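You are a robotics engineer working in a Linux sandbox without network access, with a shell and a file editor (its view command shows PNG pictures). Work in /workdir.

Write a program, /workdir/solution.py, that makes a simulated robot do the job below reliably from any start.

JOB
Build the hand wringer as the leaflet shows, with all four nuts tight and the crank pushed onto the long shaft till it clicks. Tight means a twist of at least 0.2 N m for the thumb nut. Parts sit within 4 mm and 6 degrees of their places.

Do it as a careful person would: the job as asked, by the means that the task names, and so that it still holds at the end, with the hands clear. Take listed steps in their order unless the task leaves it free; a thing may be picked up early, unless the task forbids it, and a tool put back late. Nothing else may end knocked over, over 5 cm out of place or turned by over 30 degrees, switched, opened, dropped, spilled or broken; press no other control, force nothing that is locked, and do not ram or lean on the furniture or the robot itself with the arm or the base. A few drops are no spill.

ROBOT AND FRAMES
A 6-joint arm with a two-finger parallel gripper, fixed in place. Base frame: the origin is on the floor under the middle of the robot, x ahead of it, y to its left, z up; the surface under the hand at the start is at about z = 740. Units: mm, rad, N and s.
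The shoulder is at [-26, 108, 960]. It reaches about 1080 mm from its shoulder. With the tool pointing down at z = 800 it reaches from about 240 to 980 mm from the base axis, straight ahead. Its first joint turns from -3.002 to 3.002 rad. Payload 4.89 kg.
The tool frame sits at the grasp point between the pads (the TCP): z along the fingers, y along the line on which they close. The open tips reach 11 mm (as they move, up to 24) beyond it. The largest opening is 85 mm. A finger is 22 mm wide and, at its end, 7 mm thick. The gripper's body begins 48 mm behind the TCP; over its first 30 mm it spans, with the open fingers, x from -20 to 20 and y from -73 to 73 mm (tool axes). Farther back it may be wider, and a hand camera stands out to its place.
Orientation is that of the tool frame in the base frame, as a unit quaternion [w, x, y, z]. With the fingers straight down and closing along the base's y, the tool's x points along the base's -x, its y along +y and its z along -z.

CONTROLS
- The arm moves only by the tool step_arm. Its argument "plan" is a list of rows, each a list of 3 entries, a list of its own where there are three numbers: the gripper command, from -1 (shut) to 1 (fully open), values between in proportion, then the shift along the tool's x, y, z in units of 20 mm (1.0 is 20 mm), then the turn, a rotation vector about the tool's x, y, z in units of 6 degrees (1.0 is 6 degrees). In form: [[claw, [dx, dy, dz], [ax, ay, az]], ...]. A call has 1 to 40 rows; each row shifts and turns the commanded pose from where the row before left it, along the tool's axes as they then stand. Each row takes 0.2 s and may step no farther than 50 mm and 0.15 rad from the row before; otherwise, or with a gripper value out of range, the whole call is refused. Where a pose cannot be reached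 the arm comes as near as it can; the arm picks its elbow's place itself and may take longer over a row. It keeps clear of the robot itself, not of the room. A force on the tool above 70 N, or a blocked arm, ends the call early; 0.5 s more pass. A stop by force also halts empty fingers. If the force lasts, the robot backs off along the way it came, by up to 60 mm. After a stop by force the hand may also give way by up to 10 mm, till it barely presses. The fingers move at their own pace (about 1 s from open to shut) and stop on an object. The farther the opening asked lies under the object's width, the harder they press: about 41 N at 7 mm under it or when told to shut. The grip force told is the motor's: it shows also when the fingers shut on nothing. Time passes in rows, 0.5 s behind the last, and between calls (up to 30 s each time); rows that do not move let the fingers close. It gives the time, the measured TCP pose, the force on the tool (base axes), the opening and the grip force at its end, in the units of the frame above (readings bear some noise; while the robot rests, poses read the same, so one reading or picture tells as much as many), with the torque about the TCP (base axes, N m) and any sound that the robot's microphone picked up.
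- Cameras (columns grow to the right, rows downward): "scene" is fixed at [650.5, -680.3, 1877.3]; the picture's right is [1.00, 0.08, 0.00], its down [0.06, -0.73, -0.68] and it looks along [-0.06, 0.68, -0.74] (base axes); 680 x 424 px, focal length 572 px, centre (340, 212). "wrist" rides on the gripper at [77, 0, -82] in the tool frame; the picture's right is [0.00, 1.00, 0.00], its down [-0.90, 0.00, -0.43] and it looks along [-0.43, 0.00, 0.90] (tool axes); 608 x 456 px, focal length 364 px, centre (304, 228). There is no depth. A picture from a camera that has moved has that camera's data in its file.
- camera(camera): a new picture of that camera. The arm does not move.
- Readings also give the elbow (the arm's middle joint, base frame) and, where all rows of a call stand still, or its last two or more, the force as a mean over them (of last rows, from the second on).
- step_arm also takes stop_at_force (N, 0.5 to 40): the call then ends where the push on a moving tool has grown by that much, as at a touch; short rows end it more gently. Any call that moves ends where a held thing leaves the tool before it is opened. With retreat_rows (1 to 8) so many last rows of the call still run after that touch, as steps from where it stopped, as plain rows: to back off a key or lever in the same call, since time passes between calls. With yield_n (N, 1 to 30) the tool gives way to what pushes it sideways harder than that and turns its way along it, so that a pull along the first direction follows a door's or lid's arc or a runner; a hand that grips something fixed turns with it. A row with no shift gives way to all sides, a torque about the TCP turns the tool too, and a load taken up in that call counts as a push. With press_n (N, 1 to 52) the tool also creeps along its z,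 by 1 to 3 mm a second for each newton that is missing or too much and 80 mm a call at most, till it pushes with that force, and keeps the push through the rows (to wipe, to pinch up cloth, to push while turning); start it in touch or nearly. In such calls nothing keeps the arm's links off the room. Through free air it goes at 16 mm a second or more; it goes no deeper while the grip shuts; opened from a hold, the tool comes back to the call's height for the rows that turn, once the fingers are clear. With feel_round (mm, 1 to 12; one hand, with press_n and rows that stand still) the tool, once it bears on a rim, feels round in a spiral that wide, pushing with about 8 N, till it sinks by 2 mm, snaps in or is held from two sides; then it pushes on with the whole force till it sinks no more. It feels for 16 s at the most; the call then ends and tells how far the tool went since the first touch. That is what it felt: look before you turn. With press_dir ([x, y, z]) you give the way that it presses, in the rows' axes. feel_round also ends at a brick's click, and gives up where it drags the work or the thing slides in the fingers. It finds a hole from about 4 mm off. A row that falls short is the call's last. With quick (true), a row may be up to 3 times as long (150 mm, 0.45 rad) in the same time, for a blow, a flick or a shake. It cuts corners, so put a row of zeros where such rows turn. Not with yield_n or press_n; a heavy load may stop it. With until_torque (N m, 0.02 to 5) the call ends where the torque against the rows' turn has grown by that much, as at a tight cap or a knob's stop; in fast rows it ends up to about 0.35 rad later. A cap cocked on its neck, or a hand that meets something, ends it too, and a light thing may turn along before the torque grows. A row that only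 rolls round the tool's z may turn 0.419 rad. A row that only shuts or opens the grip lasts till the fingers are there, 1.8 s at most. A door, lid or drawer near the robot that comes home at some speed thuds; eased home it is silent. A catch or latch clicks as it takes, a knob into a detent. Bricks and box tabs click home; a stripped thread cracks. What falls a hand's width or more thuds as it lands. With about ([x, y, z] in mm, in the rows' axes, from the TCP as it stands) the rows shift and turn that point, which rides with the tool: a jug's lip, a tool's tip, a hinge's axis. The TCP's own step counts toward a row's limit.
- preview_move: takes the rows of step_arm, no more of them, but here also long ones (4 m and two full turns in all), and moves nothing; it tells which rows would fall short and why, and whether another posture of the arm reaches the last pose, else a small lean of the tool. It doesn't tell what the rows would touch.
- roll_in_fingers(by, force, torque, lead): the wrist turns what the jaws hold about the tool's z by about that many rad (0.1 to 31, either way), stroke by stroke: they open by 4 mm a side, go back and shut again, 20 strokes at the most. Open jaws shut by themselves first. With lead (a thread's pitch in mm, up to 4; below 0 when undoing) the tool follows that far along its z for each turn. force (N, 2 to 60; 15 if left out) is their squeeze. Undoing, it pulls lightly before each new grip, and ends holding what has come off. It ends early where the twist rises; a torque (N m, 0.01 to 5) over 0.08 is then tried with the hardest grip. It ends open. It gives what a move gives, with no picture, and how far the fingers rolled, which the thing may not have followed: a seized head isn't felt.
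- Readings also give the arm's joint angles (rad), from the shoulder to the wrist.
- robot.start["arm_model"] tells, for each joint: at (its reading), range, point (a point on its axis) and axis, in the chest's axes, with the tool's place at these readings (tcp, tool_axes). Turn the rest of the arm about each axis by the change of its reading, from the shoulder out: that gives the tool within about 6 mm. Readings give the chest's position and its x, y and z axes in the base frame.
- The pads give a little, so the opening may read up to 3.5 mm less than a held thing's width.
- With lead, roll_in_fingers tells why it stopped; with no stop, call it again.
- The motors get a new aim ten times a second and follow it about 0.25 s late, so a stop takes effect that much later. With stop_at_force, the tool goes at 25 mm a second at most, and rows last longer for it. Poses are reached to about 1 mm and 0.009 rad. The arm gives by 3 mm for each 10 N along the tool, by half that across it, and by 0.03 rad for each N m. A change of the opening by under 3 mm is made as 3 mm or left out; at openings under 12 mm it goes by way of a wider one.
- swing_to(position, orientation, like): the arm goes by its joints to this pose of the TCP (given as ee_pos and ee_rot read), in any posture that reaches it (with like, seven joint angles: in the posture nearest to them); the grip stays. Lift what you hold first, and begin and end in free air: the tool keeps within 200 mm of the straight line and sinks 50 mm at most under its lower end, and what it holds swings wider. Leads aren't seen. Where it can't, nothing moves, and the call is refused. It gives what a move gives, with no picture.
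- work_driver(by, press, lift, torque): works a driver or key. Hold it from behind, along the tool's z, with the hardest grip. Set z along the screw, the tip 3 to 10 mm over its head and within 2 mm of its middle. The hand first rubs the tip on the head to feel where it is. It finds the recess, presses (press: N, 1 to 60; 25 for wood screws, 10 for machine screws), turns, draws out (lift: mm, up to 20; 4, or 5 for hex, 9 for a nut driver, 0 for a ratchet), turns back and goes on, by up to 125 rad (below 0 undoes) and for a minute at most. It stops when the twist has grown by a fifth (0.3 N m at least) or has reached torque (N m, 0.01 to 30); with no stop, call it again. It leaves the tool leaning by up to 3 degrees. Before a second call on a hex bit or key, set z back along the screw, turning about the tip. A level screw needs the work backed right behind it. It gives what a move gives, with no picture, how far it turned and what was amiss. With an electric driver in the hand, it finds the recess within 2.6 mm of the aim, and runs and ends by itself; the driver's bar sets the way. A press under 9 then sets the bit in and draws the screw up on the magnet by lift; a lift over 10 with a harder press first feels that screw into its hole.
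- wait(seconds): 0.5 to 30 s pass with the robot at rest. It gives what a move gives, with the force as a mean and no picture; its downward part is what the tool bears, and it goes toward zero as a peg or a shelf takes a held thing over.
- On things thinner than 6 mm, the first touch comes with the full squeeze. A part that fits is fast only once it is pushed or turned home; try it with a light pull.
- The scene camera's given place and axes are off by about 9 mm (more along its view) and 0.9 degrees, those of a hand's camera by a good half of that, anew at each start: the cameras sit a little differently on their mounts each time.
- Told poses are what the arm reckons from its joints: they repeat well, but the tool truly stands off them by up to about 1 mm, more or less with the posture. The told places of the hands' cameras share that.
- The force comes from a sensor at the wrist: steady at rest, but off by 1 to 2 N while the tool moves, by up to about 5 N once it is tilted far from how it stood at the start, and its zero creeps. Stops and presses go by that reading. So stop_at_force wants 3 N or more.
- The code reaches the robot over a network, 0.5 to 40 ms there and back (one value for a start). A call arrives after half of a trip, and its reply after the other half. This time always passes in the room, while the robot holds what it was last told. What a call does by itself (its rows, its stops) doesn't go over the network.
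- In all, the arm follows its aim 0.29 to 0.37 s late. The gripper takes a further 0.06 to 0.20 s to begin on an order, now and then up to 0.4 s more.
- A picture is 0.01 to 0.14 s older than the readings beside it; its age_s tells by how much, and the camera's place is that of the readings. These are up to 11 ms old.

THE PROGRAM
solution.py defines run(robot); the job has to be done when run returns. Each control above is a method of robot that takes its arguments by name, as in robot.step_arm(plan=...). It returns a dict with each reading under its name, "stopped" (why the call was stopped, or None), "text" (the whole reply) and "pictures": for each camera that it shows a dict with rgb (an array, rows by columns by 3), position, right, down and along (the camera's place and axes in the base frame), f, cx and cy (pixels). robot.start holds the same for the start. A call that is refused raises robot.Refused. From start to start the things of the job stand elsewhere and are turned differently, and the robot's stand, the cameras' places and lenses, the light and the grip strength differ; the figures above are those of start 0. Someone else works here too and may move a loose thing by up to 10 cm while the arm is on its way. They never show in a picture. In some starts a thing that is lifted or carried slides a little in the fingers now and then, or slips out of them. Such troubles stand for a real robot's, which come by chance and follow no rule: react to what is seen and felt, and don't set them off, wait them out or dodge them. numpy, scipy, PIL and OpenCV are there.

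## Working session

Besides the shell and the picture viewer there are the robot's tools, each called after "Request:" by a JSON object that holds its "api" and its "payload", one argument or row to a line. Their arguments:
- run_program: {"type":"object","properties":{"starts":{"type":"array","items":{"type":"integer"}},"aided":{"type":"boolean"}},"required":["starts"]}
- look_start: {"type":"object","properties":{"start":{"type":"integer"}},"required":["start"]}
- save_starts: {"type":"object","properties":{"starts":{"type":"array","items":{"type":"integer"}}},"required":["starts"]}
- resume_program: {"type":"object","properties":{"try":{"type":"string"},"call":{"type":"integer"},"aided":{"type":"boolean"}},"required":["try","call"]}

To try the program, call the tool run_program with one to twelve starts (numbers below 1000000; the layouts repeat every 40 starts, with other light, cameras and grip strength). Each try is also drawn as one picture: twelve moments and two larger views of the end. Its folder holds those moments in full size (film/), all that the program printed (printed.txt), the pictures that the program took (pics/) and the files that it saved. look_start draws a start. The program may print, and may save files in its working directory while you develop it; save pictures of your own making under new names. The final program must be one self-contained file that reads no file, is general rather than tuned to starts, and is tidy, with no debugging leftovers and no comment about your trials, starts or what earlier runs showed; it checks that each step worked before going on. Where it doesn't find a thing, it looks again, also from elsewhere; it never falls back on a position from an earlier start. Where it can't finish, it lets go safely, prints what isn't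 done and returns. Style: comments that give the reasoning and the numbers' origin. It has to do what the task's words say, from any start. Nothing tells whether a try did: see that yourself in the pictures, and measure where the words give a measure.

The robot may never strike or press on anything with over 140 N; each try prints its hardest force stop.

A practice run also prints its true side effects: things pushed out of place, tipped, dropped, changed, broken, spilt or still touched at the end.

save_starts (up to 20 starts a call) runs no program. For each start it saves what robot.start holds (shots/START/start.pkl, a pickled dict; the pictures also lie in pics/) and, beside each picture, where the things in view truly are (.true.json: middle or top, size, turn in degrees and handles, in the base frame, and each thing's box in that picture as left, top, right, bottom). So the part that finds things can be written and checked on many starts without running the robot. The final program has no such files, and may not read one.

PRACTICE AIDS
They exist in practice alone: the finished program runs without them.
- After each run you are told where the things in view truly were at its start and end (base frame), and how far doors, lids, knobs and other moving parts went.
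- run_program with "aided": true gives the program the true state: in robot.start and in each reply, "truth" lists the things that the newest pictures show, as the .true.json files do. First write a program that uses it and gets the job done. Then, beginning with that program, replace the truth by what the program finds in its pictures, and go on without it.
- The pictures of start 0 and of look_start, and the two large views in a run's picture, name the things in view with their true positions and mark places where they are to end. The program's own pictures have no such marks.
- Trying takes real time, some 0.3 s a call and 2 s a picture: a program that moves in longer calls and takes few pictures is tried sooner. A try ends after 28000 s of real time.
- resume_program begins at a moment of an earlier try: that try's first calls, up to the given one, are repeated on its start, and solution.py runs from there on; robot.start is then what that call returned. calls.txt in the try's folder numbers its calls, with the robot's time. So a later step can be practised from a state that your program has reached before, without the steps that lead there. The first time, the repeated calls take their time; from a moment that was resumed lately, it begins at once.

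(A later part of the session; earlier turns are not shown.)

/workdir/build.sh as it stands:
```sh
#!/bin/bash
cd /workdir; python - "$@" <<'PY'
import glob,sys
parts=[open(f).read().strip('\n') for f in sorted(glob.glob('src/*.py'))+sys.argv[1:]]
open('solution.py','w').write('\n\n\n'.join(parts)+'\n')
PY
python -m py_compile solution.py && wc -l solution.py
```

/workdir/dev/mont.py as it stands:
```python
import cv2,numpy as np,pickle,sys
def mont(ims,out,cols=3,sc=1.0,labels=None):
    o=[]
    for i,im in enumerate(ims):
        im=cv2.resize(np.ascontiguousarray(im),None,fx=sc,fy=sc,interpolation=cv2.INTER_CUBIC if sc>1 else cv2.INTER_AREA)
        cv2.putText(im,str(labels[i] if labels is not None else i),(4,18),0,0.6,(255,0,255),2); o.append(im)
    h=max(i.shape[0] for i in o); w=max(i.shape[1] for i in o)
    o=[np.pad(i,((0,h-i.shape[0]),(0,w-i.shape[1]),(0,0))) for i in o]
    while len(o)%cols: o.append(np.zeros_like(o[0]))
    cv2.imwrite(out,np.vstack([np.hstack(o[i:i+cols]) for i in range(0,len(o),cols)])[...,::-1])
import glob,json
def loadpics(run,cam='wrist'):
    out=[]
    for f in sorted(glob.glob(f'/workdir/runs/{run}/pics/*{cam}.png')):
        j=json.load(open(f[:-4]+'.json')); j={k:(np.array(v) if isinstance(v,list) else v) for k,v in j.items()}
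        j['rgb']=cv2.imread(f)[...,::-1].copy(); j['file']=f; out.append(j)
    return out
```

```bash
cd /workdir && cat src/70_holds.py src/80_build.py
```

```text
# --------------------------------------------------------------------------------------------
# Ways to hold the parts, and their places
# --------------------------------------------------------------------------------------------

PINCH = 6.0  # the pads bear on a part about this far behind their tips
HALF_TURN = turn(Z * np.pi)
# Leaning outwards gains some 4 mm of reach for each degree.
LEANS = rad([0] + [sign * angle for angle in (6, 12, 20, 30, 40, 50, 60) for sign in (1, -1)])


class Hold:
    """The tool's pose in a part's frame, for a grip at a spot with the pads closing along across."""

    def __init__(self, spot, across, width, lean=0.0, ground=0.0, cost=0.0, spare=16.0, down=-Z):
        """ground: what lies under the pads, as a height against down. spare: extra opening."""
        rotation = np.c_[np.cross(across, down), across, down] @ turn(Y * lean)[:3, :3]
        # The lowest corner of the 22 mm wide pads stays 2.5 mm off the ground.
        lowest = -down @ spot - PINCH * np.cos(lean) - 11 * abs(np.sin(lean))
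        spot = spot - down * max(ground + 2.5 - lowest, 0)
        self.T = pose(rotation, spot - rotation[:, 2] * (tip_reach(width) - PINCH))
        self.width, self.opening = width, min(width + spare, FULL_OPENING)
        self.lean, self.across, self.cost = lean, across, cost + abs(lean)


def holds_on(kind):
    """Yields (a turn of the part that leaves its shape as it is, a hold on the part so turned)."""
    same = np.eye(4)
    for lean in LEANS:
        if kind in ("nut", "buffer"):
            width = 25.5 if kind == "nut" else 22.0
            for spare, cost in ((16, 0), (8, 0.15)):
                hold = Hold(Z * 10, Y, width, lean, cost=cost, spare=spare)
                for yaw in np.arange(0, 2 * np.pi, rad(15)):
                    yield turn(Z * yaw), hold
        for side in (1, -1):
            if kind in BLOCKS:
                # The high grip passes over the frame's plate where a block lies close to it.
                for z, cost in ((max(HEIGHT[kind] - 16, 10.5), 0), (HEIGHT[kind] - 1, 0.25)):
                    # A leaning hand grips off the middle, so that its palm stays between the studs.
                    along = -side * np.clip(75 * np.tan(lean), -14, 14)
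                    for spare, tight in ((16, 0), (7, 0.1)):
                        yield same, Hold(X * along + Z * z, side * Y, 20, lean, cost=cost + tight,
                                         spare=spare)
                    for along in (-27, 27):
                        yield same, Hold(X * along + Z * z, side * Y, 20, lean, cost=cost + 0.4, spare=9)
                    yield same, Hold(Z * z, side * X, 72, lean, cost=cost + 0.2)
            elif kind in ROLLERS:
                # Off the middle towards the camera's end, so that the camera sees that end.
                for roll in rad([0, 10, -10, 20, -20]):
                    yield turn(X * roll), Hold(-side * 14 * X - 6 * Z, side * Y, 44, lean, -22,
                                               abs(roll), spare=14)
            elif kind == "top bar":
                for along, cost in ((32, 0), (0, 0.3), (-32, 0.6), (60, 0.7), (-60, 0.9)):
                    yield same, Hold(-side * along * X + 8.5 * Z, side * Y, 30.5, lean, cost=cost)
            elif kind == "pan":
                for across, wall, cost in ((Y, 48.4, 0), (X, 78.4, 0.2)):
                    for which in (1, -1):
                        yield same, Hold(which * wall * across + 14 * Z, side * across, 2.0, lean,
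                                      3.5, cost, spare=20)


HOLDS = {kind: list(holds_on(kind)) for kind in KIT}


class Place:
    """Where a part belongs, in the frame's axes."""

    def __init__(self, name, kind, x=0.0, y=0.0):
        self.name, self.kind, self.thing = name, kind, None
        self.T = flat(x, y, LEVEL[kind], np.pi / 2 if kind in BLOCKS else 0)
        # entry: how far above its seat the part first meets the wringer; above: where the
        # way down begins, clear of the studs but for the pan, which goes in between them.
        on_studs = STUD_TOP - LEVEL[kind]
        self.entry = {"pan": 5, "buffer": PIN_HEIGHT, **dict.fromkeys(ROLLERS, 5)}.get(kind, on_studs)
        self.above = 75 if kind == "pan" else on_studs + (22 if kind in ROLLERS else 16)

    def poses(self, F):
        """All the poses in the base frame that come to the same."""
        steps = {"drive roller": 1, "nut": 12}.get(self.kind, 2)
        first = turn(Z * np.pi / 2) if self.kind == "buffer" else np.eye(4)  # pads between the studs
        return [F @ self.T @ first @ turn(Z * 2 * np.pi * i / steps) for i in range(steps)]

    def suits(self, hold):
        """Only a nearly upright hand over a block's middle fits between the studs."""
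        if self.kind in BLOCKS:
            palm = carry(hold.T, -Z * 63)
            return abs(hold.lean) < rad(13) and abs(hold.across[1]) == 1 and abs(palm[0]) < 4
        return self.kind not in ("buffer", "nut") or abs(hold.lean) < rad(21)


def leaflet_order():
    """Steps 2 to 9 of the leaflet (1 is the frame, 10 the crank)."""
    def pair(kind):
        return [Place(f"{name} {kind}", kind, x) for name, x in (("left", -STUD_X), ("right", STUD_X))]

    # The nuts go on crosswise, so that the bar comes down level.
    nuts = [Place(f"{row} {side} nut", "nut", x * STUD_X, y * STUD_Y) for row, side, x, y in (
        ("back", "left", -1, 1), ("front", "right", 1, -1), ("back", "right", 1, 1),
        ("front", "left", -1, -1))]
    return [Place("drip pan", "pan"), *pair("lower block"), Place("drive roller", "drive roller"),
            *pair("middle block"), Place("pressure roller", "pressure roller"), *pair("upper block"),
            *pair("buffer"), Place("top bar", "top bar"), *nuts]
# --------------------------------------------------------------------------------------------
# Building
# --------------------------------------------------------------------------------------------

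STAND_OFF = 75.0  # from this far back the camera sees a whole block past the fingers
STUD_ROOM = 78.0  # the studs pass beside the fingers up to here behind the TCP
# A part slides along the pads and turns between them, but hardly any other way (tool axes).
IN_FINGERS = (4, 0.5, 4, 0.01, 0.1, 0.01)


def up(T, height):
    return shift(Z * height) @ T


def back(T, distance):
    return T @ shift(-Z * distance)


class Builder(Bench):

    # ---- choosing a hold ----

    def can_take(self, room, T, hold):
        """Whether the hand gets to this grip on a part at T, and away with the part."""
        grip = T @ hold.T
        if self.arm.kinematics.joints(grip) is None:
            return False
        opened, shut = room.using(hold.opening), room.using(hold.width)
        return (all(opened.clearance(back(grip, d)) > 1.5 + d / 12 for d in (0, 15, 35, STAND_OFF))
                and all(shut.clearance(up(grip, d)) > 1.5 for d in (0, 15, 35)))

    def lowest(self, place, tool):
        """How far above its seat a part has to be let go, since the studs would meet the hand."""
        if place.kind not in BLOCKS:
            return 0.0
        return max(self.table + STUD_TOP - STUD_ROOM - tool[2, 3], 0.0)

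    def goal_for(self, room, place, hold):
        """The pose of the place that the hand best reaches with this hold, or None."""
        if not place.suits(hold):
            return None
        kinematics, room, goals = self.arm.kinematics, room.using(hold.width + 8), []
        for goal in place.poses(self.frame.T):
            tool = goal @ hold.T
            heights = np.linspace(self.lowest(place, tool), place.above, 5)
            # The blocks' guide is the studs themselves; the hand passes them by a millimetre or two.
            need = -2 if place.kind in BLOCKS else 2.5
            if (all(room.clearance(up(tool, h)) > need for h in heights)
                    and room.clearance(up(tool, place.above)) > 5):
                goals.append((abs(kinematics.joints(tool)[5]), len(goals), goal))
        return min(goals)[2] if goals else None

    def options(self, things):
        """(thing, its pose, hold) for all holds in reach: upright ones first, and those that
        turn the wrist least."""
        kinematics, options = self.arm.kinematics, []
        for thing in things:
            for turned, hold in HOLDS[thing.kind]:
                q = kinematics.joints(thing.T @ turned @ hold.T)
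                if q is not None:
                    options.append((hold.cost + 0.03 * abs(q[5]), (thing, thing.T @ turned, hold)))
        return [option for _, option in sorted(options, key=lambda option: option[0])]

    def plan(self, place):
        """(thing, its pose, hold, goal, whether the goal is the place). A part that lies too far
        off or too cramped for the hold that its place needs is first moved to a free spot."""
        room = lru_cache(maxsize=None)(self.room)
        goal = lru_cache(maxsize=None)(lambda thing, hold: self.goal_for(room(thing), place, hold))
        options = self.options(self.loose(place.kind))
        for thing, T, hold in options:
            if goal(thing, hold) is not None and self.can_take(room(thing), T, hold):
                return thing, T, hold, goal(thing, hold), True
        takeable = (option for option in options if self.can_take(room(option[0]), *option[1:]))
        for thing, T, hold in itertools.islice(takeable, 8):
            if all(goal(thing, other) is None for _, other in HOLDS[thing.kind]):
                break
            for spot in self.free_spots(room(thing), thing, T):
                if self.can_take(room(thing), spot, hold) and any(
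                        goal(thing, other) is not None and other.cost < 0.6
                        and self.can_take(room(thing), spot @ turned, other)
                        for turned, other in HOLDS[thing.kind]):
                    return thing, T, hold, spot, False
        raise Trouble(f"no hold on the {place.kind} is in reach")

    def free_spots(self, room, thing, T):
        """Yields poses of a thing on the table with room all round, the roomiest in reach first."""
        spots = carry(self.frame.T, grid(np.arange(-450, 550, 25), np.arange(-320, 240, 25), [0]))
        edges = self.table_top.equations

        def inside(points):
            return -(points[:, :2] @ edges[:, :2].T + edges[:, 2]).max(1)

        spare = np.minimum(room.tree.query(spots + Z * 10)[0], inside(spots) + 40)
        out = np.linalg.norm((spots - self.arm.kinematics.base)[:, :2], axis=1)
        cost = np.maximum(abs(out - 620) - 120, 0) / 4 - np.minimum(spare, thing.model.size + 70)
        resting = shift((*-thing.middle[:2], -self.table)) @ T
        for i in np.argsort(cost)[:60]:
            for yaw in np.arange(0, 2 * np.pi, rad(30)):
                spot = flat(*spots[i], yaw) @ resting
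                skin = carry(spot, thing.model.skin[0][::5])
                if inside(skin).min() > 0 and room.tree.query(skin, distance_upper_bound=20)[0].min() > 15:
                    yield spot

    # ---- taking a part ----

    def fetch(self, place):
        """Takes a part for this place; returns the pose it is to get there."""
        for _ in range(6):
            if not self.loose(place.kind):
                raise Trouble(f"the {place.kind} is not found")
            thing, T, hold, goal, final = self.plan(place)
            if self.take(thing, T, hold):
                if final:
                    return goal
                self.set_down(goal)
        raise Trouble(f"the {place.kind} could not be taken")

    def take(self, thing, T, hold):
        """Grips and lifts a thing. Returns False, with nothing touched, if the plan is outdated."""
        arm, thing.T = self.arm, T
        arm.opening = hold.opening
        self.go(back(T @ hold.T, STAND_OFF))
        self.review([self.picture()])
        if self.missing():
            self.find_again(T[:3, 3])
            return False
        if not self.can_take(self.room(thing), thing.T, hold) and gap(T, thing.T)[0] > 1:
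            return False
        grip = thing.T @ hold.T
        arm.line(back(grip, 30))
        arm.settle(back(grip, 30))
        if not arm.line(grip, step=4, stop_at_force=8):
            arm.line(back(arm.T, STAND_OFF))
            raise Trouble(f"the fingers met something on the way to the {thing.kind}")
        arm.settle(grip)
        arm.set_opening(max(hold.width - 9, 0))
        arm.rest()
        if not hold.width - 5 < arm.width < hold.width + 2.5:
            arm.set_opening(hold.opening)
            arm.line(back(grip, STAND_OFF))
            raise Trouble(f"the fingers did not close on the {thing.kind}")
        self.held, self.hold, self.in_hand = thing, hold, inv(arm.T) @ thing.T
        if not arm.line(up(grip, 35), step=7):
            raise Trouble(f"the {thing.kind} did not come up ({arm.stopped})")
        return True

    def measure(self, view):
        """Finds how the held part sits in the fingers."""
        held = self.held
        T, score = fit(held.model, held.T, [view], (), 3.0, IN_FINGERS, inv(self.in_hand))
        if score < 0.4:
            raise Trouble(f"the {held.kind} is not seen in the fingers")
        held.T, self.in_hand = T, inv(view.tool) @ T

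    def let_go(self, spare=10):
        self.arm.set_opening(min(self.hold.width + spare, FULL_OPENING))
        self.arm.rest(2)
        self.held, self.in_hand = None, None

    def set_down(self, spot):
        """Puts the held part on the table."""
        arm, thing = self.arm, self.held
        self.go(up(spot @ inv(self.in_hand), 35))
        self.measure(self.picture())
        tool = spot @ inv(self.in_hand)
        arm.line(up(tool, 6), step=8)
        arm.line(up(tool, -2), step=1, stop_at_force=4)
        thing.T = spot
        self.let_go(self.hold.opening - self.hold.width)
        arm.line(back(arm.aim, 45))

    # ---- putting it in ----

    def sight(self, place, goal):
        """Looks at the held part and its place in one picture, so that the arm's and the camera's
        errors cancel. Returns the tool's pose with the part seated."""
        tool = up(goal @ inv(self.in_hand), place.above)
        if place.kind == "pan" or place.kind in ROLLERS:  # ribs and grooves take up a millimetre
            self.go(tool)
            self.measure(self.picture())
            return goal @ inv(self.in_hand)
        # The tool stands aside along its x, which brings the nearest stud or pin into view.
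        F = self.frame.T
        if place.kind == "buffer":
            marks = [min((thing for thing in self.things if thing.kind == "upper block"),
                         key=lambda thing: gap(thing.T, goal)[0])]
            nearest = 0
        else:
            tips = [Thing("stud tip", F @ shift(p))
                    for p in grid((-STUD_X, STUD_X), (-STUD_Y, STUD_Y), [STUD_TOP])]
            holes = carry(goal, [centre for centre, _, _ in self.held.model.holes])
            tips = [tip for tip in tips if np.linalg.norm((holes - tip.T[:3, 3])[:, :2], axis=1).min() < 3]
            along = [carry(inv(tool), tip.T[:3, 3])[0] for tip in tips]
            nearest = max(along)
            marks = [tip for tip, x in zip(tips, along) if x > nearest - 5]
        wanted = {"top bar": 50, "buffer": 30, "nut": 35}.get(place.kind, 58)
        room = self.room().using(self.arm.width, self.held.model, self.in_hand)
        stands = [tool @ shift((nearest - wanted, 0, 0)), tool @ shift((0, 24, 0)),
                  tool @ shift((0, -24, 0))]
        self.go(next((T for T in stands if room.clearance(T) > 6), tool))
        view = self.picture()
        self.measure(view)
        offsets = []
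        for mark in marks:
            hiding = [self.held] + ([self.frame] if place.kind == "buffer" else [])
            T, score = fit(mark.model, mark.T, [view], hiding, 1.5, (2, 2, 0, 0, 0, 0))
            print("   mark", np.round(T[:3, 3] - mark.T[:3, 3], 2), round(score, 2))
            if score > 0.45:
                offsets.append(T[:3, 3] - mark.T[:3, 3])
        return shift(np.mean(offsets, 0) if offsets else np.zeros(3)) @ goal @ inv(self.in_hand)

    def enter(self, place, seated):
        """Starts the held part on its studs, pin or grooves. Returns whether it went on."""
        arm, entry = self.arm, place.entry
        arm.line(up(seated, place.above), step=10)
        if not arm.line(up(seated, entry + 3.5), step=5, stop_at_force=8):
            return False
        arm.settle(up(seated, entry + 3.5))
        return arm.line(up(seated, entry - 4), step=1, stop_at_force=6)

    def insert(self, place, goal):
        arm, thing = self.arm, self.held
        for _ in range(3):
            seated = self.sight(place, goal)
            if self.enter(place, seated):
                break
            print("   blocked at", np.round(carry(inv(seated), arm.T[:3, 3]), 1), arm.force, arm.text)
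            arm.line(up(arm.T, 5), step=2)
            arm.line(up(seated, place.above))
        else:
            raise Trouble(f"the {place.name} does not go on")
        lowest = self.lowest(place, seated)
        if place.entry - 4 > lowest + 3:
            arm.line(up(seated, lowest + 3), step=5, stop_at_force=12)
        if not arm.stopped:
            arm.line(up(seated, lowest or -2.5), step=1, stop_at_force=8)
        print("   down to", np.round(arm.T[:3, 3] - seated[:3, 3], 1), round(lowest), arm.force, arm.stopped)
        thing.T, thing.loose, place.thing = goal, False, thing
        self.let_go()
        arm.line(up(seated, place.above + 10), step=12)
```

```bash
cd /workdir && cat src/60_bench.py dev/run_dev.py dev/exp1.py
```

```text
# --------------------------------------------------------------------------------------------
# The bench: what is where, and the looking that keeps this true
# --------------------------------------------------------------------------------------------

# Where the survey looks, in the frame's axes: x, y and the heading of the view (0: to the back).
# Different headings turn the camera about, which is what shows the error of its mount.
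SURVEY = [(0, -60, 0), (-330, -60, 0), (-180, -120, -75), (-220, 230, 0), (40, 60, -130),
          (330, -120, 0), (330, 130, 0), (250, -40, 80)]
SECOND_SURVEY = [(-450, -150, 40), (-100, -250, 0), (200, -260, 0), (520, -150, 0), (500, 120, 40),
                 (150, 230, 30), (-60, 150, 60), (-350, 120, -40), (0, 0, 90)]
FOUND = 0.55  # share of edges: true fits have 0.6 to 0.85, false ones stay under 0.55
ALL_ROUND = np.arange(0, 2 * np.pi, rad(4))


def upright(T):
    """The base frame's axes at the origin of a pose, as a pose in that one's frame."""
    return pose(T[:3, :3].T, (0, 0, 0))


class Bench:
    def __init__(self, robot):
        self.robot, self.arm, self.mount = robot, Arm(robot), Mount()
        self.table, self.things, self.frame = TABLE_Z, [], None
        self.held, self.in_hand = None, None  # the thing in the fingers, its pose in the tool frame
        self.floor = TABLE_Z + 290  # above the leaflet, the tallest thing, until all is located
        self.first_view = View(robot.start["pictures"]["wrist"], self.mount, self.arm.T,
                               self.arm.width)
        self.lens = inv(self.arm.T) @ self.first_view.told

    def others(self, *things):
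        return [thing for thing in self.things if thing not in things]

    def loose(self, kind):
        return [thing for thing in self.things if thing.loose and thing.kind == kind]

    def missing(self):
        """The kinds of which a part is not accounted for."""
        return [kind for kind, count in KIT.items()
                if sum(thing.kind == kind for thing in self.things) < count]

    def room(self, *without):
        return Room(self.arm.kinematics, self.others(self.held, *without), self.table, self.floor)

    def go(self, T):
        """Moves to a pose on a clear way."""
        arm = self.arm
        room = self.room().using(max(arm.width, arm.opening), self.held and self.held.model,
                                 self.in_hand)
        way = room.route(arm.aim, T, step=32.0 if self.held else 45.0)
        if way is None:
            raise Trouble("there is no clear way")
        if not arm.follow(way + [T, T]):
            raise Trouble(f"a move ended early ({arm.stopped or 'out of reach'})")

    def picture(self):
        picture = self.robot.camera(camera="wrist")["pictures"]["wrist"]
        if self.held:
            self.held.T = self.arm.T @ self.in_hand
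        return View(picture, self.mount, self.arm.T, self.arm.width)

    def look_at(self, target, heading, distance=430):
        """A picture of a spot, as near to this heading and as steep as the reach allows."""
        room = self.room().using(self.arm.opening)
        choices = itertools.product((0, 20, -20, 40, -40, 70, -70, 100, -100), (75, 65, 55, 45),
                                    (0, 40, 90))
        for aside, steep, back in sorted(choices, key=lambda c: abs(c[0]) / 20 - c[1] / 10 + c[2] / 50):
            bearing = turn(Z * (heading + rad(aside)))[:3, :3]
            along, right = bearing @ (np.cos(rad(steep)), 0, -np.sin(rad(steep))), bearing[:, 1]
            T = pose(np.c_[right, np.cross(along, right), along],
                     target - along * (distance + back)) @ inv(self.lens)
            if room.clearance(T) > (0 if self.floor else 20):
                try:
                    self.go(T)
                    return [self.picture()]
                except Trouble:
                    continue
        return []

    def look_round(self, F, spots):
        return [view for x, y, heading in spots
                for view in self.look_at(carry(F, (x, y, 0)), yaw_of(F) + rad(90 + heading))]

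    def facing_robot(self, F):
        """The frame is the same from both sides but for its label, which faces the worker."""
        return F if F[:3, 1] @ (F[:3, 3] - self.arm.kinematics.base) > 0 else F @ turn(Z * np.pi)

    def survey(self):
        """Calibrates the camera and locates everything."""
        # The scene camera is good to some 25 mm: enough to tell where to look.
        scene, frame = View(self.robot.start["pictures"]["scene"]), MODELS["frame"]
        probes = probes_of(frame, np.eye(4))
        F = self.facing_robot(sweep(probes, [scene], [], (flat(550, 0, TABLE_Z, 0), 450, 900),
                                    ALL_ROUND[:45], 1, cell=8.0)[0][0])
        self.arm.opening = FULL_OPENING
        views = [self.first_view]
        for spots in (SURVEY, SECOND_SURVEY):
            views += self.look_round(F, spots)
            self.table, misfit = calibrate(views, self.mount)
            if misfit < 1 and self.take_stock(views, flat(*F[:2, 3], self.table, yaw_of(F))):
                break
        if self.frame is None or not any(thing.kind == "leaflet" for thing in self.things):
            raise Trouble("the frame or the leaflet is not found")
        self.floor = None
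        # The table is convex, so all that lies between the things is table.
        self.table_top = ConvexHull(np.vstack([carry(thing.T, thing.model.corners)[:, :2]
                                               for thing in self.things if thing.kind != "leaflet"]))

    def take_stock(self, views, F):
        """Lists all things afresh from the survey's views. Returns whether none is missing."""
        self.things, self.frame = [], None
        for kind in HOLED.values():  # first, since the green bar would mislead the frame's search
            self.adopt(kind, from_holes(kind, views, self.table), views)
        poses = sweep(probes_of(MODELS["frame"], np.eye(4)), views, self.things, (F, 120, 120),
                      rad(np.arange(-20, 21, 2)), 3)
        if not self.adopt("frame", [T for T, _ in poses], views, reach=5):
            return False
        self.frame = self.things[-1]
        self.search(views, self.work_area())
        self.things += [Thing("cradle", flat(*roller.T[:2, 3], self.table, yaw_of(roller.T)))
                        for kind in ROLLERS for roller in self.loose(kind)]
        poses = sweep(leaflet_probes(), views, self.things,
                      (self.frame.T @ shift((-50, 240, 0)), 550, 170), rad(np.arange(-45, 46, 2)), 5)
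        return self.adopt("leaflet", [T for T, _ in poses], views, reach=6) and not self.missing()

    def work_area(self):
        """All of the table that the arm can reach."""
        return self.frame.T @ shift((50, -20, 0)), 640, 360

    def adopt(self, kind, poses, views, reach=2.0):
        """Fits a kind's model from each pose and lists the best fits that are good enough."""
        model, tall = MODELS[kind], [thing for thing in self.things if not thing.loose]
        fits = [fit(model, T, views, tall, reach, axes=upright(T)) for T in poses]
        count = len(self.things)
        for T, score in sorted(fits, key=lambda found: -found[1]):
            thing = Thing(kind, T)
            if score < FOUND or sum(other.kind == kind for other in self.things) >= KIT.get(kind, 1):
                break
            paint = painted(model, T, views, tall)
            if (paint is None or paint > 0.4) and not any(
                    thing.overlaps(other) for other in self.others(self.held) if other.kind != "cradle"):
                self.things.append(thing)
        return len(self.things) > count

    def search(self, views, area):
        """Looks for the missing parts in an area of the views."""
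        for kind in self.missing():
            if kind in HOLED.values():
                self.adopt(kind, from_holes(kind, views, self.table), views)
        for kind in sorted(self.missing(), key=lambda kind: kind == "pan"):  # it has only its lines
            poses = [T @ rest for rest in RESTS.get(kind, [np.eye(4)])
                     for T, score in sweep(probes_of(MODELS[kind], rest), views, self.things, area,
                                           ALL_ROUND, 5) if score > 0.25]
            self.adopt(kind, poses, views, reach=5)

    def review(self, views):
        """Checks the loose things that the views show: refines them, or strikes them off."""
        for thing in [thing for thing in self.others(self.held) if thing.loose]:
            others, points = self.others(thing), carry(thing.T, thing.model.skin[0][::7])
            if max(view.sees(points, others).mean() for view in views) > 0.45:
                T, score = fit(thing.model, thing.T, views, others, 2.0, axes=upright(thing.T))
                paint = painted(thing.model, T, views, others)
                if score > FOUND - 0.1 and (paint is None or paint > 0.3):
                    thing.T = T
                else:
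                    self.things.remove(thing)

    def find_again(self, spot):
        """Looks for the missing parts around a spot, then from other sides, then everywhere."""
        self.arm.opening = FULL_OPENING
        spot = np.r_[spot[:2], self.table]
        outwards = np.arctan2(*(spot - self.arm.kinematics.base)[1::-1])
        views = []
        for headings in ((0,), (75, -75)):
            for heading in headings:
                views += self.look_at(spot, outwards + rad(heading), 380)
            if views:
                self.review(views)
                self.search(views, (shift(spot), 220, 220))
                if not self.missing():
                    return
        for spots in (SURVEY, SECOND_SURVEY):
            views += self.look_round(self.frame.T, spots)
            self.review(views)
            self.search(views, self.work_area())
            if not self.missing():
                return
import pickle,time,os
LOG=open('log.txt','w')
def log(*a):
    print(*a,file=LOG,flush=True)
np.set_printoptions(precision=2,suppress=True,linewidth=170)
class Spy:
    def __init__(s,r): s.r=r; s.start=r.start; s.Refused=r.Refused; s.n=0; s.pics=0
    def __getattr__(s,name):
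        f=getattr(s.r,name)
        def g(**k):
            o=f(**k); s.n+=1
            if name=='camera': s.pics+=1; log(f'#{s.n} camera {s.pics}'); return o
            kk={a:b for a,b in k.items() if a!='plan'}
            log(f'#{s.n} {name}',len(k.get('plan',[])),kk,np.round(o['ee_pos'],1),'F',np.round(o.get('mean force') or o['contact_force'],1),'M',np.round(o['torque'],2),'w',o['grip_width'],o['finger_force'],o['stopped'] or '',
                '| '+o['text'].replace('\n',' ')[:700] if o['stopped'] or name!='step_arm' or 'sound' in o['text'] or 'hear' in o['text'] else '')
            return o
        return g
_print=print
def print(*a,**k):
    if 'file' in k: return _print(*a,**k)
    log(*a)
def overlay(view,things,sc=1.5):
    im=cv2.resize(view.rgb,None,fx=sc,fy=sc,interpolation=cv2.INTER_CUBIC)
    for model,T,others in things:
        c=Contour(model,T,view,others,0.3)
        if len(c.place):
            for p,q in zip(c.pixels,c.pull(T,0.25)[1]):
                cv2.circle(im,tuple(np.round(((p+0.5)*sc-0.5)*16).astype(int)),12,(0,255,255) if q>0.4 else (255,0,255),-1,cv2.LINE_AA,4)
    return im
_fit=fit; _picture=Bench.picture; SHOT={}; FITS={}
def fit(model,T,views,others=(),*a,**k):
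    T2,sc=_fit(model,T,views,others,*a,**k)
    if len(views)==1 and id(views[0]) in SHOT:
        n=SHOT[id(views[0])]; name=[kk for kk,m in MODELS.items() if m is model]
        FITS.setdefault(n,[]).append((model,T2,[copy.copy(o) for o in others]))
        log('      fit',n,name,round(sc,2),'d',np.round(views[0].tool[:3,:3].T@(T2[:3,3]-T[:3,3]),2),np.round(np.degrees(views[0].tool[:3,:3].T@rotvec(T2@inv(T))),2))
        cv2.imwrite(f'fit{n:03d}.jpg',overlay(views[0],FITS[n])[...,::-1])
    return T2,sc
KEEP=[]
def picture(self):
    v=_picture(self); SHOT[id(v)]=self.robot.pics; KEEP.append(v)
    pickle.dump(dict(rgb=v.rgb,told=v.told,tool=v.tool,opening=v.opening,focal=v.focal,centre=v.centre,error=v.mount.error),open(f'v{self.robot.pics:03d}.pkl','wb'))
    return v
Bench.picture=picture
def save_state(b,places,name):
    th=[(t.kind,t.T,t.loose) for t in b.things]
    pickle.dump(dict(n=b.robot.n,things=th,error=b.mount.error,table=b.table,hull=b.table_top.points,lens=b.lens,K=b.arm.kinematics.__dict__,aim=b.arm.aim,opening=b.arm.opening,
       places=[b.things.index(p.thing) if p.thing in b.things else None for p in places]),open(name,'wb'))
    log('STATE',name,'after call',b.robot.n)
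def load_state(robot,path):
    d=pickle.load(open(path,'rb')); b=Builder.__new__(Builder); b.robot=robot
    a=Arm.__new__(Arm); a.robot=robot; a.kinematics=Kinematics.__new__(Kinematics); a.kinematics.__dict__.update(d['K']); a.read(robot.start); a.aim=d['aim']; a.opening=d['opening']; b.arm=a
    b.mount=Mount(); b.mount.error=d['error']; b.table=d['table']; b.table_top=ConvexHull(d['hull']); b.lens=d['lens']; b.floor=None; b.held=b.in_hand=None
    b.things=[]
    for k,T,l in d['things']:
        t=Thing(k,T); t.loose=l; b.things.append(t)
    b.frame=[t for t in b.things if t.kind=='frame'][0]; places=leaflet_order()
    for p,i in zip(places,d['places']): p.thing=None if i is None else b.things[i]
    robot.n=d['n']; return b,places
def run(robot):
    robot=Spy(robot); b=Builder(robot); b.survey(); places=leaflet_order()
    for t in b.things: log(t.kind,np.round((inv(b.frame.T)@t.T)[:3,3],1),round(np.degrees(yaw_of(inv(b.frame.T)@t.T))))
    log(b.frame.T,b.table,b.mount.error[:3,3])
    for i,p in enumerate(places[:12]):
        save_state(b,places,f'state{i}.pkl')
        log('=====',p.name); goal=b.fetch(p); b.insert(p,goal)
    save_state(b,places,'state12.pkl')
    b.look_at(carry(b.frame.T,(0,0,100)),yaw_of(b.frame.T)+np.pi/2,330)
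```

```bash
cd /workdir && cat src/40_vision.py src/45_finding.py dev/lib.py
```

```text
# --------------------------------------------------------------------------------------------
# Pictures
# --------------------------------------------------------------------------------------------

def sample(image, pixels, outside=0.0):
    """Bilinear values of an image at pixels given as (..., column and row)."""
    pixels = np.asarray(pixels, np.float32)
    count = pixels[..., 0].size
    width = 1024  # cv2.remap wants a map of moderate sides
    padded = np.zeros(((count // width + 1) * width, 2), np.float32)
    padded[:count] = pixels.reshape(-1, 2)
    values = cv2.remap(image, padded.reshape(-1, width, 2), None, cv2.INTER_LINEAR,
                       borderValue=(outside,) * 3)
    return values.reshape(-1, *image.shape[2:])[:count].reshape(pixels.shape[:-1] + image.shape[2:])


def blur(image, sigma):
    return cv2.GaussianBlur(np.asarray(image, np.float32), (0, 0), sigma)


# Each paint's range of redness, yellowness and lightness (see View.colours). The limits lie midway
# between the clusters that the parts form in pictures, in light and in shade.
PAINTS = {
    "green": lambda red, yellow, light: (red < -0.15) & (yellow > -0.08),
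    "red": lambda red, yellow, light: red > 0.68,
    "brass": lambda red, yellow, light: (red < 0.68) & (yellow > 0.45 + 0.6 * red),
    "tan": lambda red, yellow, light: ((red > -0.06) & (yellow > 0.13) & (yellow < 0.45 + 0.6 * red)
                                       & (red < 0.5 * yellow + 0.03) & (light > -0.7)),
    "brown": lambda red, yellow, light: ((red > 0.13) & (red < 0.68) & (red > 0.5 * yellow + 0.03)
                                         & (light < 0)),
    "white": lambda red, yellow, light: (abs(red) < 0.15) & (yellow < 0.13) & (light > 0.1),
    "cream": lambda red, yellow, light: ((abs(red - 0.03) < 0.08) & (abs(yellow - 0.19) < 0.16)
                                         & (light > 0.17 - 1.5 * yellow)),
    "grey": lambda red, yellow, light: (red > -0.15) & (yellow < -0.045 - 0.15 * light) & (light < -0.2),
}
HOLED = {"tan": "lower block", "white": "middle block", "brown": "upper block", "red": "buffer",
         "green": "top bar", "brass": "nut"}


class Mount:
    """How the hand camera truly sits, relative to its told pose."""

    def __init__(self):
        self.error = np.eye(4)


class View:
    """A picture with its camera; for the hand camera also the tool's pose and opening."""

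    def __init__(self, picture, mount=None, tool=None, opening=None):
        self.rgb = np.asarray(picture["rgb"], np.uint8)
        self.size = self.rgb.shape[1::-1]
        self.focal = picture["f"]
        self.centre = np.array([picture["cx"], picture["cy"]]) - 0.5  # counted in pixel centres
        u, _, vt = np.linalg.svd(np.c_[picture["right"], picture["down"], picture["along"]])
        self.told = pose(u @ vt, picture["position"])
        self.mount, self.tool, self.opening = mount or Mount(), tool, opening
        self.masks = {}

    @property
    def camera(self):
        return self.told @ self.mount.error

    @property
    def eye(self):
        return self.camera[:3, 3]

    def project(self, points):
        """Pixels and depths of points."""
        local = carry(inv(self.camera), points)
        depth = np.maximum(local[..., 2], 1.0)
        return local[..., :2] / depth[..., None] * self.focal + self.centre, depth

    def on_level(self, pixels, z):
        """Where the rays through these pixels meet the height z."""
        offsets = (np.asarray(pixels, float) - self.centre) / self.focal
        rays = np.concatenate([offsets, np.ones_like(offsets[..., :1])], -1) @ self.camera[:3, :3].T
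        return self.eye + rays * ((z - self.eye[2]) / np.minimum(rays[..., 2], -1e-3))[..., None]

    def outline(self, model, T):
        """The pixels that a model at T covers."""
        covered = np.zeros(self.size[::-1], np.uint8)
        for solid in model.solids:
            pixels, depth = self.project(carry(T, solid.points))
            if np.sum(depth > 8) >= 3:
                corners = np.clip(pixels[depth > 8], -2e4, 2e4) * 16
                cv2.fillConvexPoly(covered, cv2.convexHull(corners.astype(np.int32)), 1, shift=4)
        return covered > 0

    @cached_property
    def free(self):
        """1 where the picture shows something other than the fingers."""
        free = np.ones(self.size[::-1], np.float32)
        if self.tool is not None:
            free[self.outline(finger_model(self.opening), self.tool)] = 0
        free[:2], free[-2:], free[:, :2], free[:, -2:] = 0, 0, 0, 0
        return free

    def sees(self, points, others=()):
        """Which points are in the picture and not behind the fingers or one of the other things."""
        pixels, depth = self.project(points)
        seen = (sample(self.free, pixels) > 0.99) & (depth > 20)
        for thing in others:
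            back = inv(thing.T)
            seen[seen] = ~thing.model.hides(carry(back, points[seen]), carry(back, self.eye))
        return seen

    @cached_property
    def tones(self):
        """The picture on a scale where edges in dark and in bright parts count about alike."""
        return np.log(blur(self.rgb, 0.7) + 40)

    @cached_property
    def colours(self):
        """Redness, yellowness and lightness as log ratios, each counted from the grey table's."""
        r, g, b = np.moveaxis(np.log(blur(self.rgb, 0.8) + 8), -1, 0)
        colours = np.dstack([r - g, g - b, np.maximum(r, g)])
        some = colours[::4, ::4].reshape(-1, 3)
        pale = some[(abs(some[:, 0] - 0.04) < 0.13) & (abs(some[:, 1] - 0.07) < 0.2)]
        if len(pale) < 200:
            pale = some
        return colours - np.median(pale[pale[:, 2] >= np.percentile(pale[:, 2], 50)], axis=0)

    def mask(self, paint):
        """1 where the picture has this paint's colour. "line" stands for any fine, sharp detail."""
        if paint not in self.masks:
            if paint == "line":
                shade = self.tones.mean(2)
                detail = blur(abs(shade - blur(shade, 1.5)), 1.2)
                self.masks[paint] = np.clip((detail - 1.5 * np.median(detail)) / 0.015, 0, 1)
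            else:
                self.masks[paint] = np.float32(PAINTS[paint](*np.moveaxis(self.colours, -1, 0)))
        return self.masks[paint]

    @cached_property
    def holes(self):
        """Dark ellipses: rows of column, row, long radius and short radius."""
        value = blur(self.rgb.max(2), 0.7)
        found = []
        for level in (16, 22, 30, 40, 55, 75, 100, 130):
            count, labels, stats, centres = cv2.connectedComponentsWithStats(np.uint8(value < level))
            for i in range(1, count):
                x, y, w, h, area = stats[i]
                if not 10 <= area <= 2000 or min(x, y, self.size[0] - x - w, self.size[1] - y - h) < 3:
                    continue
                if any(np.hypot(*(centres[i] - hole[:2])) < hole[2] for hole in found):
                    continue
                spread = np.cov(np.nonzero(labels[y:y + h, x:x + w] == i)[::-1]) + np.eye(2) / 12
                squares, axes = np.linalg.eigh(spread)
                filled = area / (4 * np.pi * np.sqrt(squares.prod()))
                if squares[0] > 0.2 * squares[1] and filled > 0.93:
                    hole = trace_ellipse(value, centres[i], 2 * axes * np.sqrt(squares))
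                    found += [] if hole is None else [hole]
        return np.array(found).reshape(-1, 4)

    @cached_property
    def marks(self):
        """(kind, pixel) of each hole, named after the paint around it."""
        found = []
        for column, row, long, short in self.holes:
            around = ring((column, row, 0), Z, 0.8 * (long + short), 16)[:, :2]
            shares = {kind: sample(self.mask(paint) * self.free, around).mean()
                      for paint, kind in HOLED.items()}
            kind = max(shares, key=shares.get)
            if shares[kind] > 0.45:
                found.append((kind, np.array([column, row])))
        return found


def trace_ellipse(value, centre, axes):
    """Follows the rim of a dark spot to a fraction of a pixel; None if it is no clean ellipse."""
    spokes = ring((0, 0, 0), Z, 1, 32)[:, :2] @ axes.T
    radii = np.linalg.norm(spokes, axis=1)[:, None]
    steps = np.arange(-2, 0.8 * radii.max() + 3, 0.25)
    profiles = sample(value, centre + unit(spokes)[:, None] * (radii + steps)[..., None])
    steps = steps[2:-2]
    rise = (profiles[:, 4:] - profiles[:, :-4]) * (steps < 0.6 * radii + 2)
    if np.percentile(rise.max(1), 15) < 4:
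        return None
    near_peak = abs(steps - steps[rise.argmax(1)][:, None]) <= 1.5
    weights = np.clip(rise - 0.6 * rise.max(1, keepdims=True), 0, None) * near_peak + 1e-9
    rim = centre + unit(spokes) * (radii + (weights @ steps / weights.sum(1))[:, None])
    middle, sides, angle = cv2.fitEllipse(rim.astype(np.float32))
    radii = np.maximum(np.array(sides) / 2, 0.1)
    local = (rim - middle) @ turn(Z * rad(angle))[:2, :2]
    misfit = (np.linalg.norm(local / radii, axis=1) - 1) * np.sqrt(radii.prod())
    if not np.sqrt(np.mean(misfit ** 2)) < 0.25 + 0.02 * radii.max():
        return None
    return np.r_[middle, radii.max(), radii.min()]
# --------------------------------------------------------------------------------------------
# Finding things
# --------------------------------------------------------------------------------------------

def calibrate(views, mount):
    """Sets the camera's mount so that all views see each hole in one place.

    Returns the table's height and the misfit that is left, which is infinite if too few holes
    were seen twice. The priors are the task's figures: some 6 mm and 0.6 degrees.
    """
    marks = [(n, kind, pixel) for n, view in enumerate(views) for kind, pixel in view.marks]
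    if len(marks) < 20:
        return TABLE_Z, np.inf
    number, kinds = np.array([m[0] for m in marks]), np.array([m[1] for m in marks])
    rays = np.array([np.r_[(pixel - views[n].centre) / views[n].focal, 1] for n, _, pixel in marks])
    told = np.array([view.told for view in views])[number]
    heights = np.array([HEIGHT[kind] for kind in kinds])
    spread = np.array([6, 6, 6, 0.012, 0.012, 0.012, 1.0])

    def places(p):
        cameras = told @ shift(p[:3]) @ turn(p[3:6])
        sights = np.einsum("nij,nj->ni", cameras[:, :3, :3], rays)
        ranges = (TABLE_Z + p[6] + heights - cameras[:, 2, 3]) / np.minimum(sights[:, 2], -0.1)
        return cameras[:, :2, 3] + sights[:, :2] * ranges[:, None], ranges

    p = np.zeros(7)
    for gate in (35.0, 15.0, 6.0, 3.0):
        points, ranges = places(p)
        apart = np.linalg.norm(points[:, None] - points, axis=2)
        apart[(kinds[:, None] != kinds) | (number[:, None] == number)] = np.inf
        pairs = np.array([(i, j) for i, j in zip(*np.nonzero(np.triu(apart < gate)))
                          if apart[i, j] == apart[i, number == number[j]].min()
                          == apart[j, number == number[i]].min()])
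        if len(pairs) < 25:
            return TABLE_Z, np.inf
        # Half a pixel in each view, and the arm's own error, which differs with the posture.
        noise = np.hypot(np.hypot(*ranges[pairs].T) / 700, 0.4)[:, None]

        def misfit(scaled):
            points = places(scaled * spread)[0]
            return np.r_[((points[pairs[:, 0]] - points[pairs[:, 1]]) / noise).ravel(), scaled]

        result = least_squares(misfit, p / spread, loss="soft_l1", f_scale=1.0)
        p = result.x * spread
    mount.error = shift(p[:3]) @ turn(p[3:6])
    return TABLE_Z + p[6], np.sqrt(np.mean(result.fun ** 2))


class Contour:
    """The edges of a model that one view should show, and the edges that it does show near them."""

    def __init__(self, model, T, view, others, reach):
        place, direction, first, second, weight, paint = model.edges
        eye = carry(inv(T), view.eye)
        sight = unit(eye - place)
        a, b = (first * sight).sum(1), (second * sight).sum(1)
        crease = (a > 0.1) & (b > 0.1) & ((first * second).sum(1) < 0.85)
        keep = np.where(paint == "hole", a > 0.25, (a * b < 0) | crease)
        keep &= abs((direction * sight).sum(1)) < 0.95
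        keep[keep] = view.sees(carry(T, place[keep]), others)
        keep[keep] = ~model.hides(place[keep], eye)
        self.view, self.place = view, place[keep]
        self.weight = (weight * np.where(crease & (paint != "hole"), 0.5, 1.0))[keep]
        if not keep.any():
            return
        self.pixels, depth = view.project(carry(T, self.place))
        along = unit(view.project(carry(T, self.place + 0.1 * direction[keep]))[0] - self.pixels)
        self.normal = along[:, ::-1] * (1, -1)
        self.scale = view.focal / depth  # pixels for a millimetre
        span = min(2.2 * reach * self.scale.max() + 4, 70)
        steps = np.arange(-span, span, 0.5)
        across = self.pixels[:, None] + self.normal[:, None] * steps[:, None]
        profile = sum(sample(view.tones, across + side * along[:, None]) for side in (-1, 0, 1)) / 3
        rise = np.linalg.norm(profile[:, 2:] - profile[:, :-2], axis=2)
        free = sample(view.free, across) > 0.99
        before, at, after = rise[:, :-2], rise[:, 1:-1], rise[:, 2:]
        peak = (at >= before) & (at > after) & free[:, 4:] & free[:, :-4]
        # Grain gives steps of up to 0.02; from 0.15 on, an edge is beyond doubt.
        self.strength = np.clip((at - 0.02) / 0.13, 0, 1) * peak
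        self.offset = steps[2:-2] + 0.25 * (before - after) / np.minimum(before - 2 * at + after, -1e-6)
        best = np.argsort(-self.strength / (1 + abs(steps[2:-2]) / span), axis=1)[:, :6]
        self.strength, self.offset = (np.take_along_axis(values, best, 1)
                                      for values in (self.strength, self.offset))

    def moved(self, T):
        """How far each sample has gone along its normal, in pixels, with the model at T."""
        return ((self.view.project(carry(T, self.place))[0] - self.pixels) * self.normal).sum(1)

    def pull(self, T, reach):
        """Each sample's way to the edges within about reach (mm), and how sure that is."""
        way = self.offset - self.moved(T)[:, None]
        width = np.hypot(reach * self.scale, 0.8)[:, None]
        weights = self.strength * np.exp(-0.5 * (way / width) ** 2)
        total = weights.sum(1) + 1e-9
        return (weights * way).sum(1) / total, total / (total + 0.15)

    def slopes(self, T):
        """Pixels along the normals for a small shift and turn of the model in its own axes."""
        back = inv(self.view.camera) @ T
        local = carry(back, self.place)
        gradient = np.c_[self.normal, -(self.normal * local[:, :2]).sum(1) / local[:, 2]]
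        gradient = (gradient * self.view.focal / local[:, 2:]) @ back[:3, :3]
        return np.c_[gradient, np.cross(self.place, gradient)]


ON_TABLE = (10, 10, 0, 0, 0, 0.2)  # how freely a fit may shift and turn a thing, in its own axes


def fit(model, T, views, others=(), reach=3.0, freedom=ON_TABLE, axes=np.eye(4)):
    """Pulls a model onto the edges in the views. Returns its pose and the share of edges found.

    freedom holds the spread to expect along and about the axes (a pose in the model's frame).
    """
    R, origin = axes[:3, :3], axes[:3, 3]
    basis = np.block([[R, np.cross(origin, R.T).T], [np.zeros((3, 3)), R]]) * np.array(freedom)
    state = np.zeros(6)
    for stage in (reach, reach / 3, 0.25):
        contours = [Contour(model, T, view, others, stage) for view in views]
        contours = [contour for contour in contours if len(contour.place)]
        if not contours:
            return T, 0.0
        for width in stage * np.array([1, 1, 0.8, 0.6, 0.45, 0.35]):
            matrix, vector = np.eye(6), -state
            for contour in contours:
                way, sure = contour.pull(T, width)
                slopes = contour.slopes(T) @ basis
                # Neighbouring samples err alike, so each counts as if it were 2 pixels off.
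                weighted = slopes.T * sure * contour.weight / 4
                matrix, vector = matrix + weighted @ slopes, vector + weighted @ way
            step = np.linalg.solve(matrix, vector)
            state, twist = state + step, basis @ step
            T = T @ shift(twist[:3]) @ turn(twist[3:])
    found = sum(contour.pull(T, 0.25)[1] @ contour.weight for contour in contours)
    return T, found / (sum(contour.weight.sum() for contour in contours) + 3)


def painted(model, T, views, others=()):
    """The share of a model's visible skin that has its paint; None if hardly any of it is seen."""
    points, normals, paints = (values[::1 + len(model.skin[0]) // 1200] for values in model.skin)
    right = seen = 0
    for view in views:
        eye = carry(inv(T), view.eye)
        # The white sides turn as grey as the table, so only faces that look up count.
        keep = ((normals * unit(eye - points)).sum(1) > 0.25) & (normals @ T[2, :3] > 0.3)
        keep &= np.isin(paints, list(PAINTS))
        keep[keep] = view.sees(carry(T, points[keep]), others)
        keep[keep] = ~model.hides(points[keep], eye)
        for paint in set(paints[keep]):
            pixels = view.project(carry(T, points[keep & (paints == paint)]))[0]
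            right, seen = right + sample(view.mask(paint), pixels).sum(), seen + len(pixels)
    return right / seen if seen >= 8 else None


def probes_of(model, rest):
    """Spots (point, paint, weight) where a model in this resting pose has its paints, and spots
    9 mm around it where it has not."""
    points, normals, paints = model.skin
    points = carry(rest, points)
    up = (normals @ rest[2, :3] > 0.5) & np.isin(paints, list(PAINTS) + ["line"])
    lo, hi = points.min(0) - 12, points.max(0) + 12
    around = grid(np.arange(lo[0], hi[0], 3), np.arange(lo[1], hi[1], 3))
    around = around[abs(cKDTree(points[:, :2]).query(around)[0] - 9) < 1.5]
    distance, nearest = cKDTree(points[up, :2]).query(around)
    around, nearest = around[distance < 16], nearest[distance < 16]
    generator, probes = np.random.default_rng(0), []
    for spots, names, sign in ((points[up], paints[up], 1),
                               (np.c_[around, points[up][nearest, 2]], paints[up][nearest], -0.7)):
        chosen = generator.permutation(len(spots))[:90]
        probes += [(spots[i], names[i], sign / len(chosen)) for i in chosen]
    return probes


def leaflet_probes():
    """The frames of the leaflet's panels, and the calm just outside the card."""
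    along, up = np.arange(-195, 196, 15), np.arange(19, 272, 22)
    lines = np.vstack([grid(along, PANEL_ROWS), grid(PANEL_COLUMNS, up)])
    calm = np.vstack([grid(along, [-16]), grid((-230, 230), up)])
    return [(X * x + LEAFLET_UP * slant, "line", weight / len(spots))
            for spots, weight in ((lines, 1), (calm, -0.5)) for x, slant in spots]


def sweep(probes, views, known, area, yaws, count, cell=5.0):
    """Tries the probes at each place and yaw in an area; returns the best poses with their scores.

    The area is a pose on the table with half the length and half the width of a rectangle.
    """
    origin, spans = area[0], (np.array(area[1:]) / cell).astype(int)
    margin = int(max(np.hypot(*point[:2]) for point, _, _ in probes) / cell) + 2
    xs, ys = (np.arange(-span - margin, span + margin + 1) * cell for span in spans)
    floor = carry(origin, grid(xs, ys, [0]))
    layers, frees = {}, [view.free.copy() for view in views]
    for view, free in zip(views, frees):  # what is already explained does not count
        for thing in known:
            free[cv2.dilate(np.uint8(view.outline(thing.model, thing.T)), np.ones((5, 5))) > 0] = 0

    def layer(paint, height):
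        """How much of the paint the views show at this height, as a map."""
        key = paint, round(height / 6) * 6
        if key not in layers:
            total, seen = 0, 0.3
            for view, free in zip(views, frees):
                pixels = view.project(floor + Z * key[1])[0]
                counts = sample(free, pixels)
                total, seen = total + counts * sample(view.mask(paint), pixels), seen + counts
            layers[key] = (total / seen).reshape(len(xs), len(ys))
        return layers[key]

    length, width = 2 * spans + 1
    scores = np.zeros((len(yaws), length, width), np.float32)
    for score, yaw in zip(scores, yaws):
        rotation = turn(Z * yaw)[:2, :2]
        for point, paint, weight in probes:
            i, j = np.round(rotation @ point[:2] / cell).astype(int) + margin
            score += np.float32(weight) * layer(paint, point[2])[i:i + length, j:j + width]
    best = []
    for _ in range(count):
        k, i, j = np.unravel_index(scores.argmax(), scores.shape)
        best.append((origin @ flat(xs[i + margin], ys[j + margin], 0, yaws[k]), scores[k, i, j]))
        near, alike = int(30 / cell), np.cos(yaws - yaws[k]) > np.cos(rad(25))
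        scores[alike, max(i - near, 0):i + near + 1, max(j - near, 0):j + near + 1] = -1
    return best


def from_holes(kind, views, table):
    """Poses that would explain the holes that the views show in parts of this kind."""
    spots = []
    for view in views:
        for pixel in [pixel for name, pixel in view.marks if name == kind]:
            spot = view.on_level(pixel, table + HEIGHT[kind])
            if all(np.linalg.norm(spot - other) > 3 for other in spots):
                spots.append(spot)
    if kind in ("nut", "buffer"):
        return [flat(x, y, table, 0) for x, y, _ in spots]
    poses = []
    for a, b in itertools.combinations(spots, 2):
        if abs(np.linalg.norm(b - a) - 2 * STUD_Y) < 3:
            pair = flat(*(a + b)[:2] / 2, table, np.arctan2(*(b - a)[1::-1]))
            poses += [pair] if kind in BLOCKS else [pair @ flat(0, s * STUD_X, 0, np.pi / 2)
                                                    for s in (-1, 1)]
    return poses
import glob,pickle,sys,time,json
sys.path.insert(0,'/workdir/dev')
for f in sorted(glob.glob('/workdir/src/*.py')):
    exec(compile(open(f).read(),f,'exec'))
from mont import mont
np.set_printoptions(precision=2,suppress=True,linewidth=170)
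SURVEYS=[0,3,4,6,12,13,16,26,29,30,34,37]
def load_survey(s):
    d=pickle.load(open(f'/workdir/runs/010_start{s}/survey.pkl','rb'))
    mount=Mount(); vs=[]
    for v in d['views']:
        T=v['told']
        pic=dict(rgb=v['rgb'],right=T[:3,0],down=T[:3,1],along=T[:3,2],position=T[:3,3],f=None,cx=304,cy=228)
        st=pickle.load(open(f'/workdir/shots/{s}/start.pkl','rb')) if not vs else st
        w=st['pictures']['wrist']; pic.update(f=w['f'],cx=w['cx'],cy=w['cy'])
        vs.append(View(pic,mount,v['tool'],v['opening']))
    return d['F'],vs,mount,st
def truth(s):
    out={}
    for c in ('scene','wrist'):
        j=json.load(open(f'/workdir/shots/{s}/pics/000_{c}.true.json'))
        yield j
NAMES={'lower bearing block':'lower block','middle bearing block':'middle block','upper bearing block':'upper block','rubber buffer':'buffer','thumb nut':'nut','drip pan':'pan','wringer crank':'crank'}
def true_things(s):
    out=[]
    for j in truth(s):
        for t in j['things']:
            k=NAMES.get(t['name'],t['name'])
            if any(o[0]==k and np.linalg.norm(o[1]-t['centre'])<5 for o in out): continue
            out.append((k,np.array(t['centre']),t['yaw']))
    return out
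def true_pose(k,c,yaw):
    if k in BLOCKS: return flat(c[0],c[1],740,rad(yaw+90))
    if k in ROLLERS: return flat(c[0],c[1],768,rad(yaw+90))
    return flat(c[0],c[1],740,rad(yaw))
def scatter(groups,pairs,out,lim):
    cols=[(255,0,0),(0,160,0),(0,0,255),(200,140,0),(200,0,200),(0,170,170),(0,0,0),(130,130,130),(120,60,0),(255,120,120)]
    ims=[]
    for a,b in pairs:
        im=np.full((600,600,3),255,np.uint8)
        f=lambda x,y:(int((x-lim[a][0])/(lim[a][1]-lim[a][0])*600),int(600-(y-lim[b][0])/(lim[b][1]-lim[b][0])*600))
        for g in np.arange(-3,3.1,0.5):
            cv2.line(im,f(g,-9),f(g,9),(225,225,225) if g else (150,150,150)); cv2.line(im,f(-9,g),f(9,g),(225,225,225) if g else (150,150,150))
            cv2.putText(im,str(g),(f(g,0)[0],595),0,0.4,(0,0,0)); cv2.putText(im,str(g),(2,f(0,g)[1]),0,0.4,(0,0,0))
        for i,(k,r) in enumerate(groups.items()):
            cv2.putText(im,k,(470,15+14*i),0,0.45,cols[i%10])
            for p in r: cv2.circle(im,f(p[a],p[b]),2,cols[i%10],-1)
        ims.append(im)
    mont(ims,out,len(ims))
def overlay(view,things,sc=2,others=()):
    im=cv2.resize(view.rgb,None,fx=sc,fy=sc,interpolation=cv2.INTER_CUBIC)
    for th in things:
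        c=Contour(th.model,th.T,view,[o for o in others if o is not th],0.3)
        if len(c.place):
            sure=c.pull(th.T,0.25)[1]
            for p,q in zip(c.pixels,sure):
                cv2.circle(im,tuple(np.round(((p+0.5)*sc-0.5)*16).astype(int)),12,(0,255,255) if q>0.4 else (255,0,255),-1,cv2.LINE_AA,4)
    return im
def closeups():
    x,S=pickle.load(open('/workdir/dev/ba0.pkl','rb')); m=Mount(); m.error=shift(x[:3])@turn(x[3:6])
    nominal=None; vs=[]
    for p in S:
        v=View(p,m); v.tool=v.told@inv(NOMINAL); v.opening=85; vs.append(v)
    return vs,m
_st=pickle.load(open('/workdir/shots/5/start.pkl','rb')); _w,_x,_y,_z=_st['ee_rot']
NOMINAL=inv(pose(Rotation.from_quat([_x,_y,_z,_w]).as_matrix(),_st['ee_pos']))@View(_st['pictures']['wrist']).told
```

```bash
cd /workdir && ./build.sh dev/run_dev.py dev/exp1.py
```

```text
1695 solution.py
```

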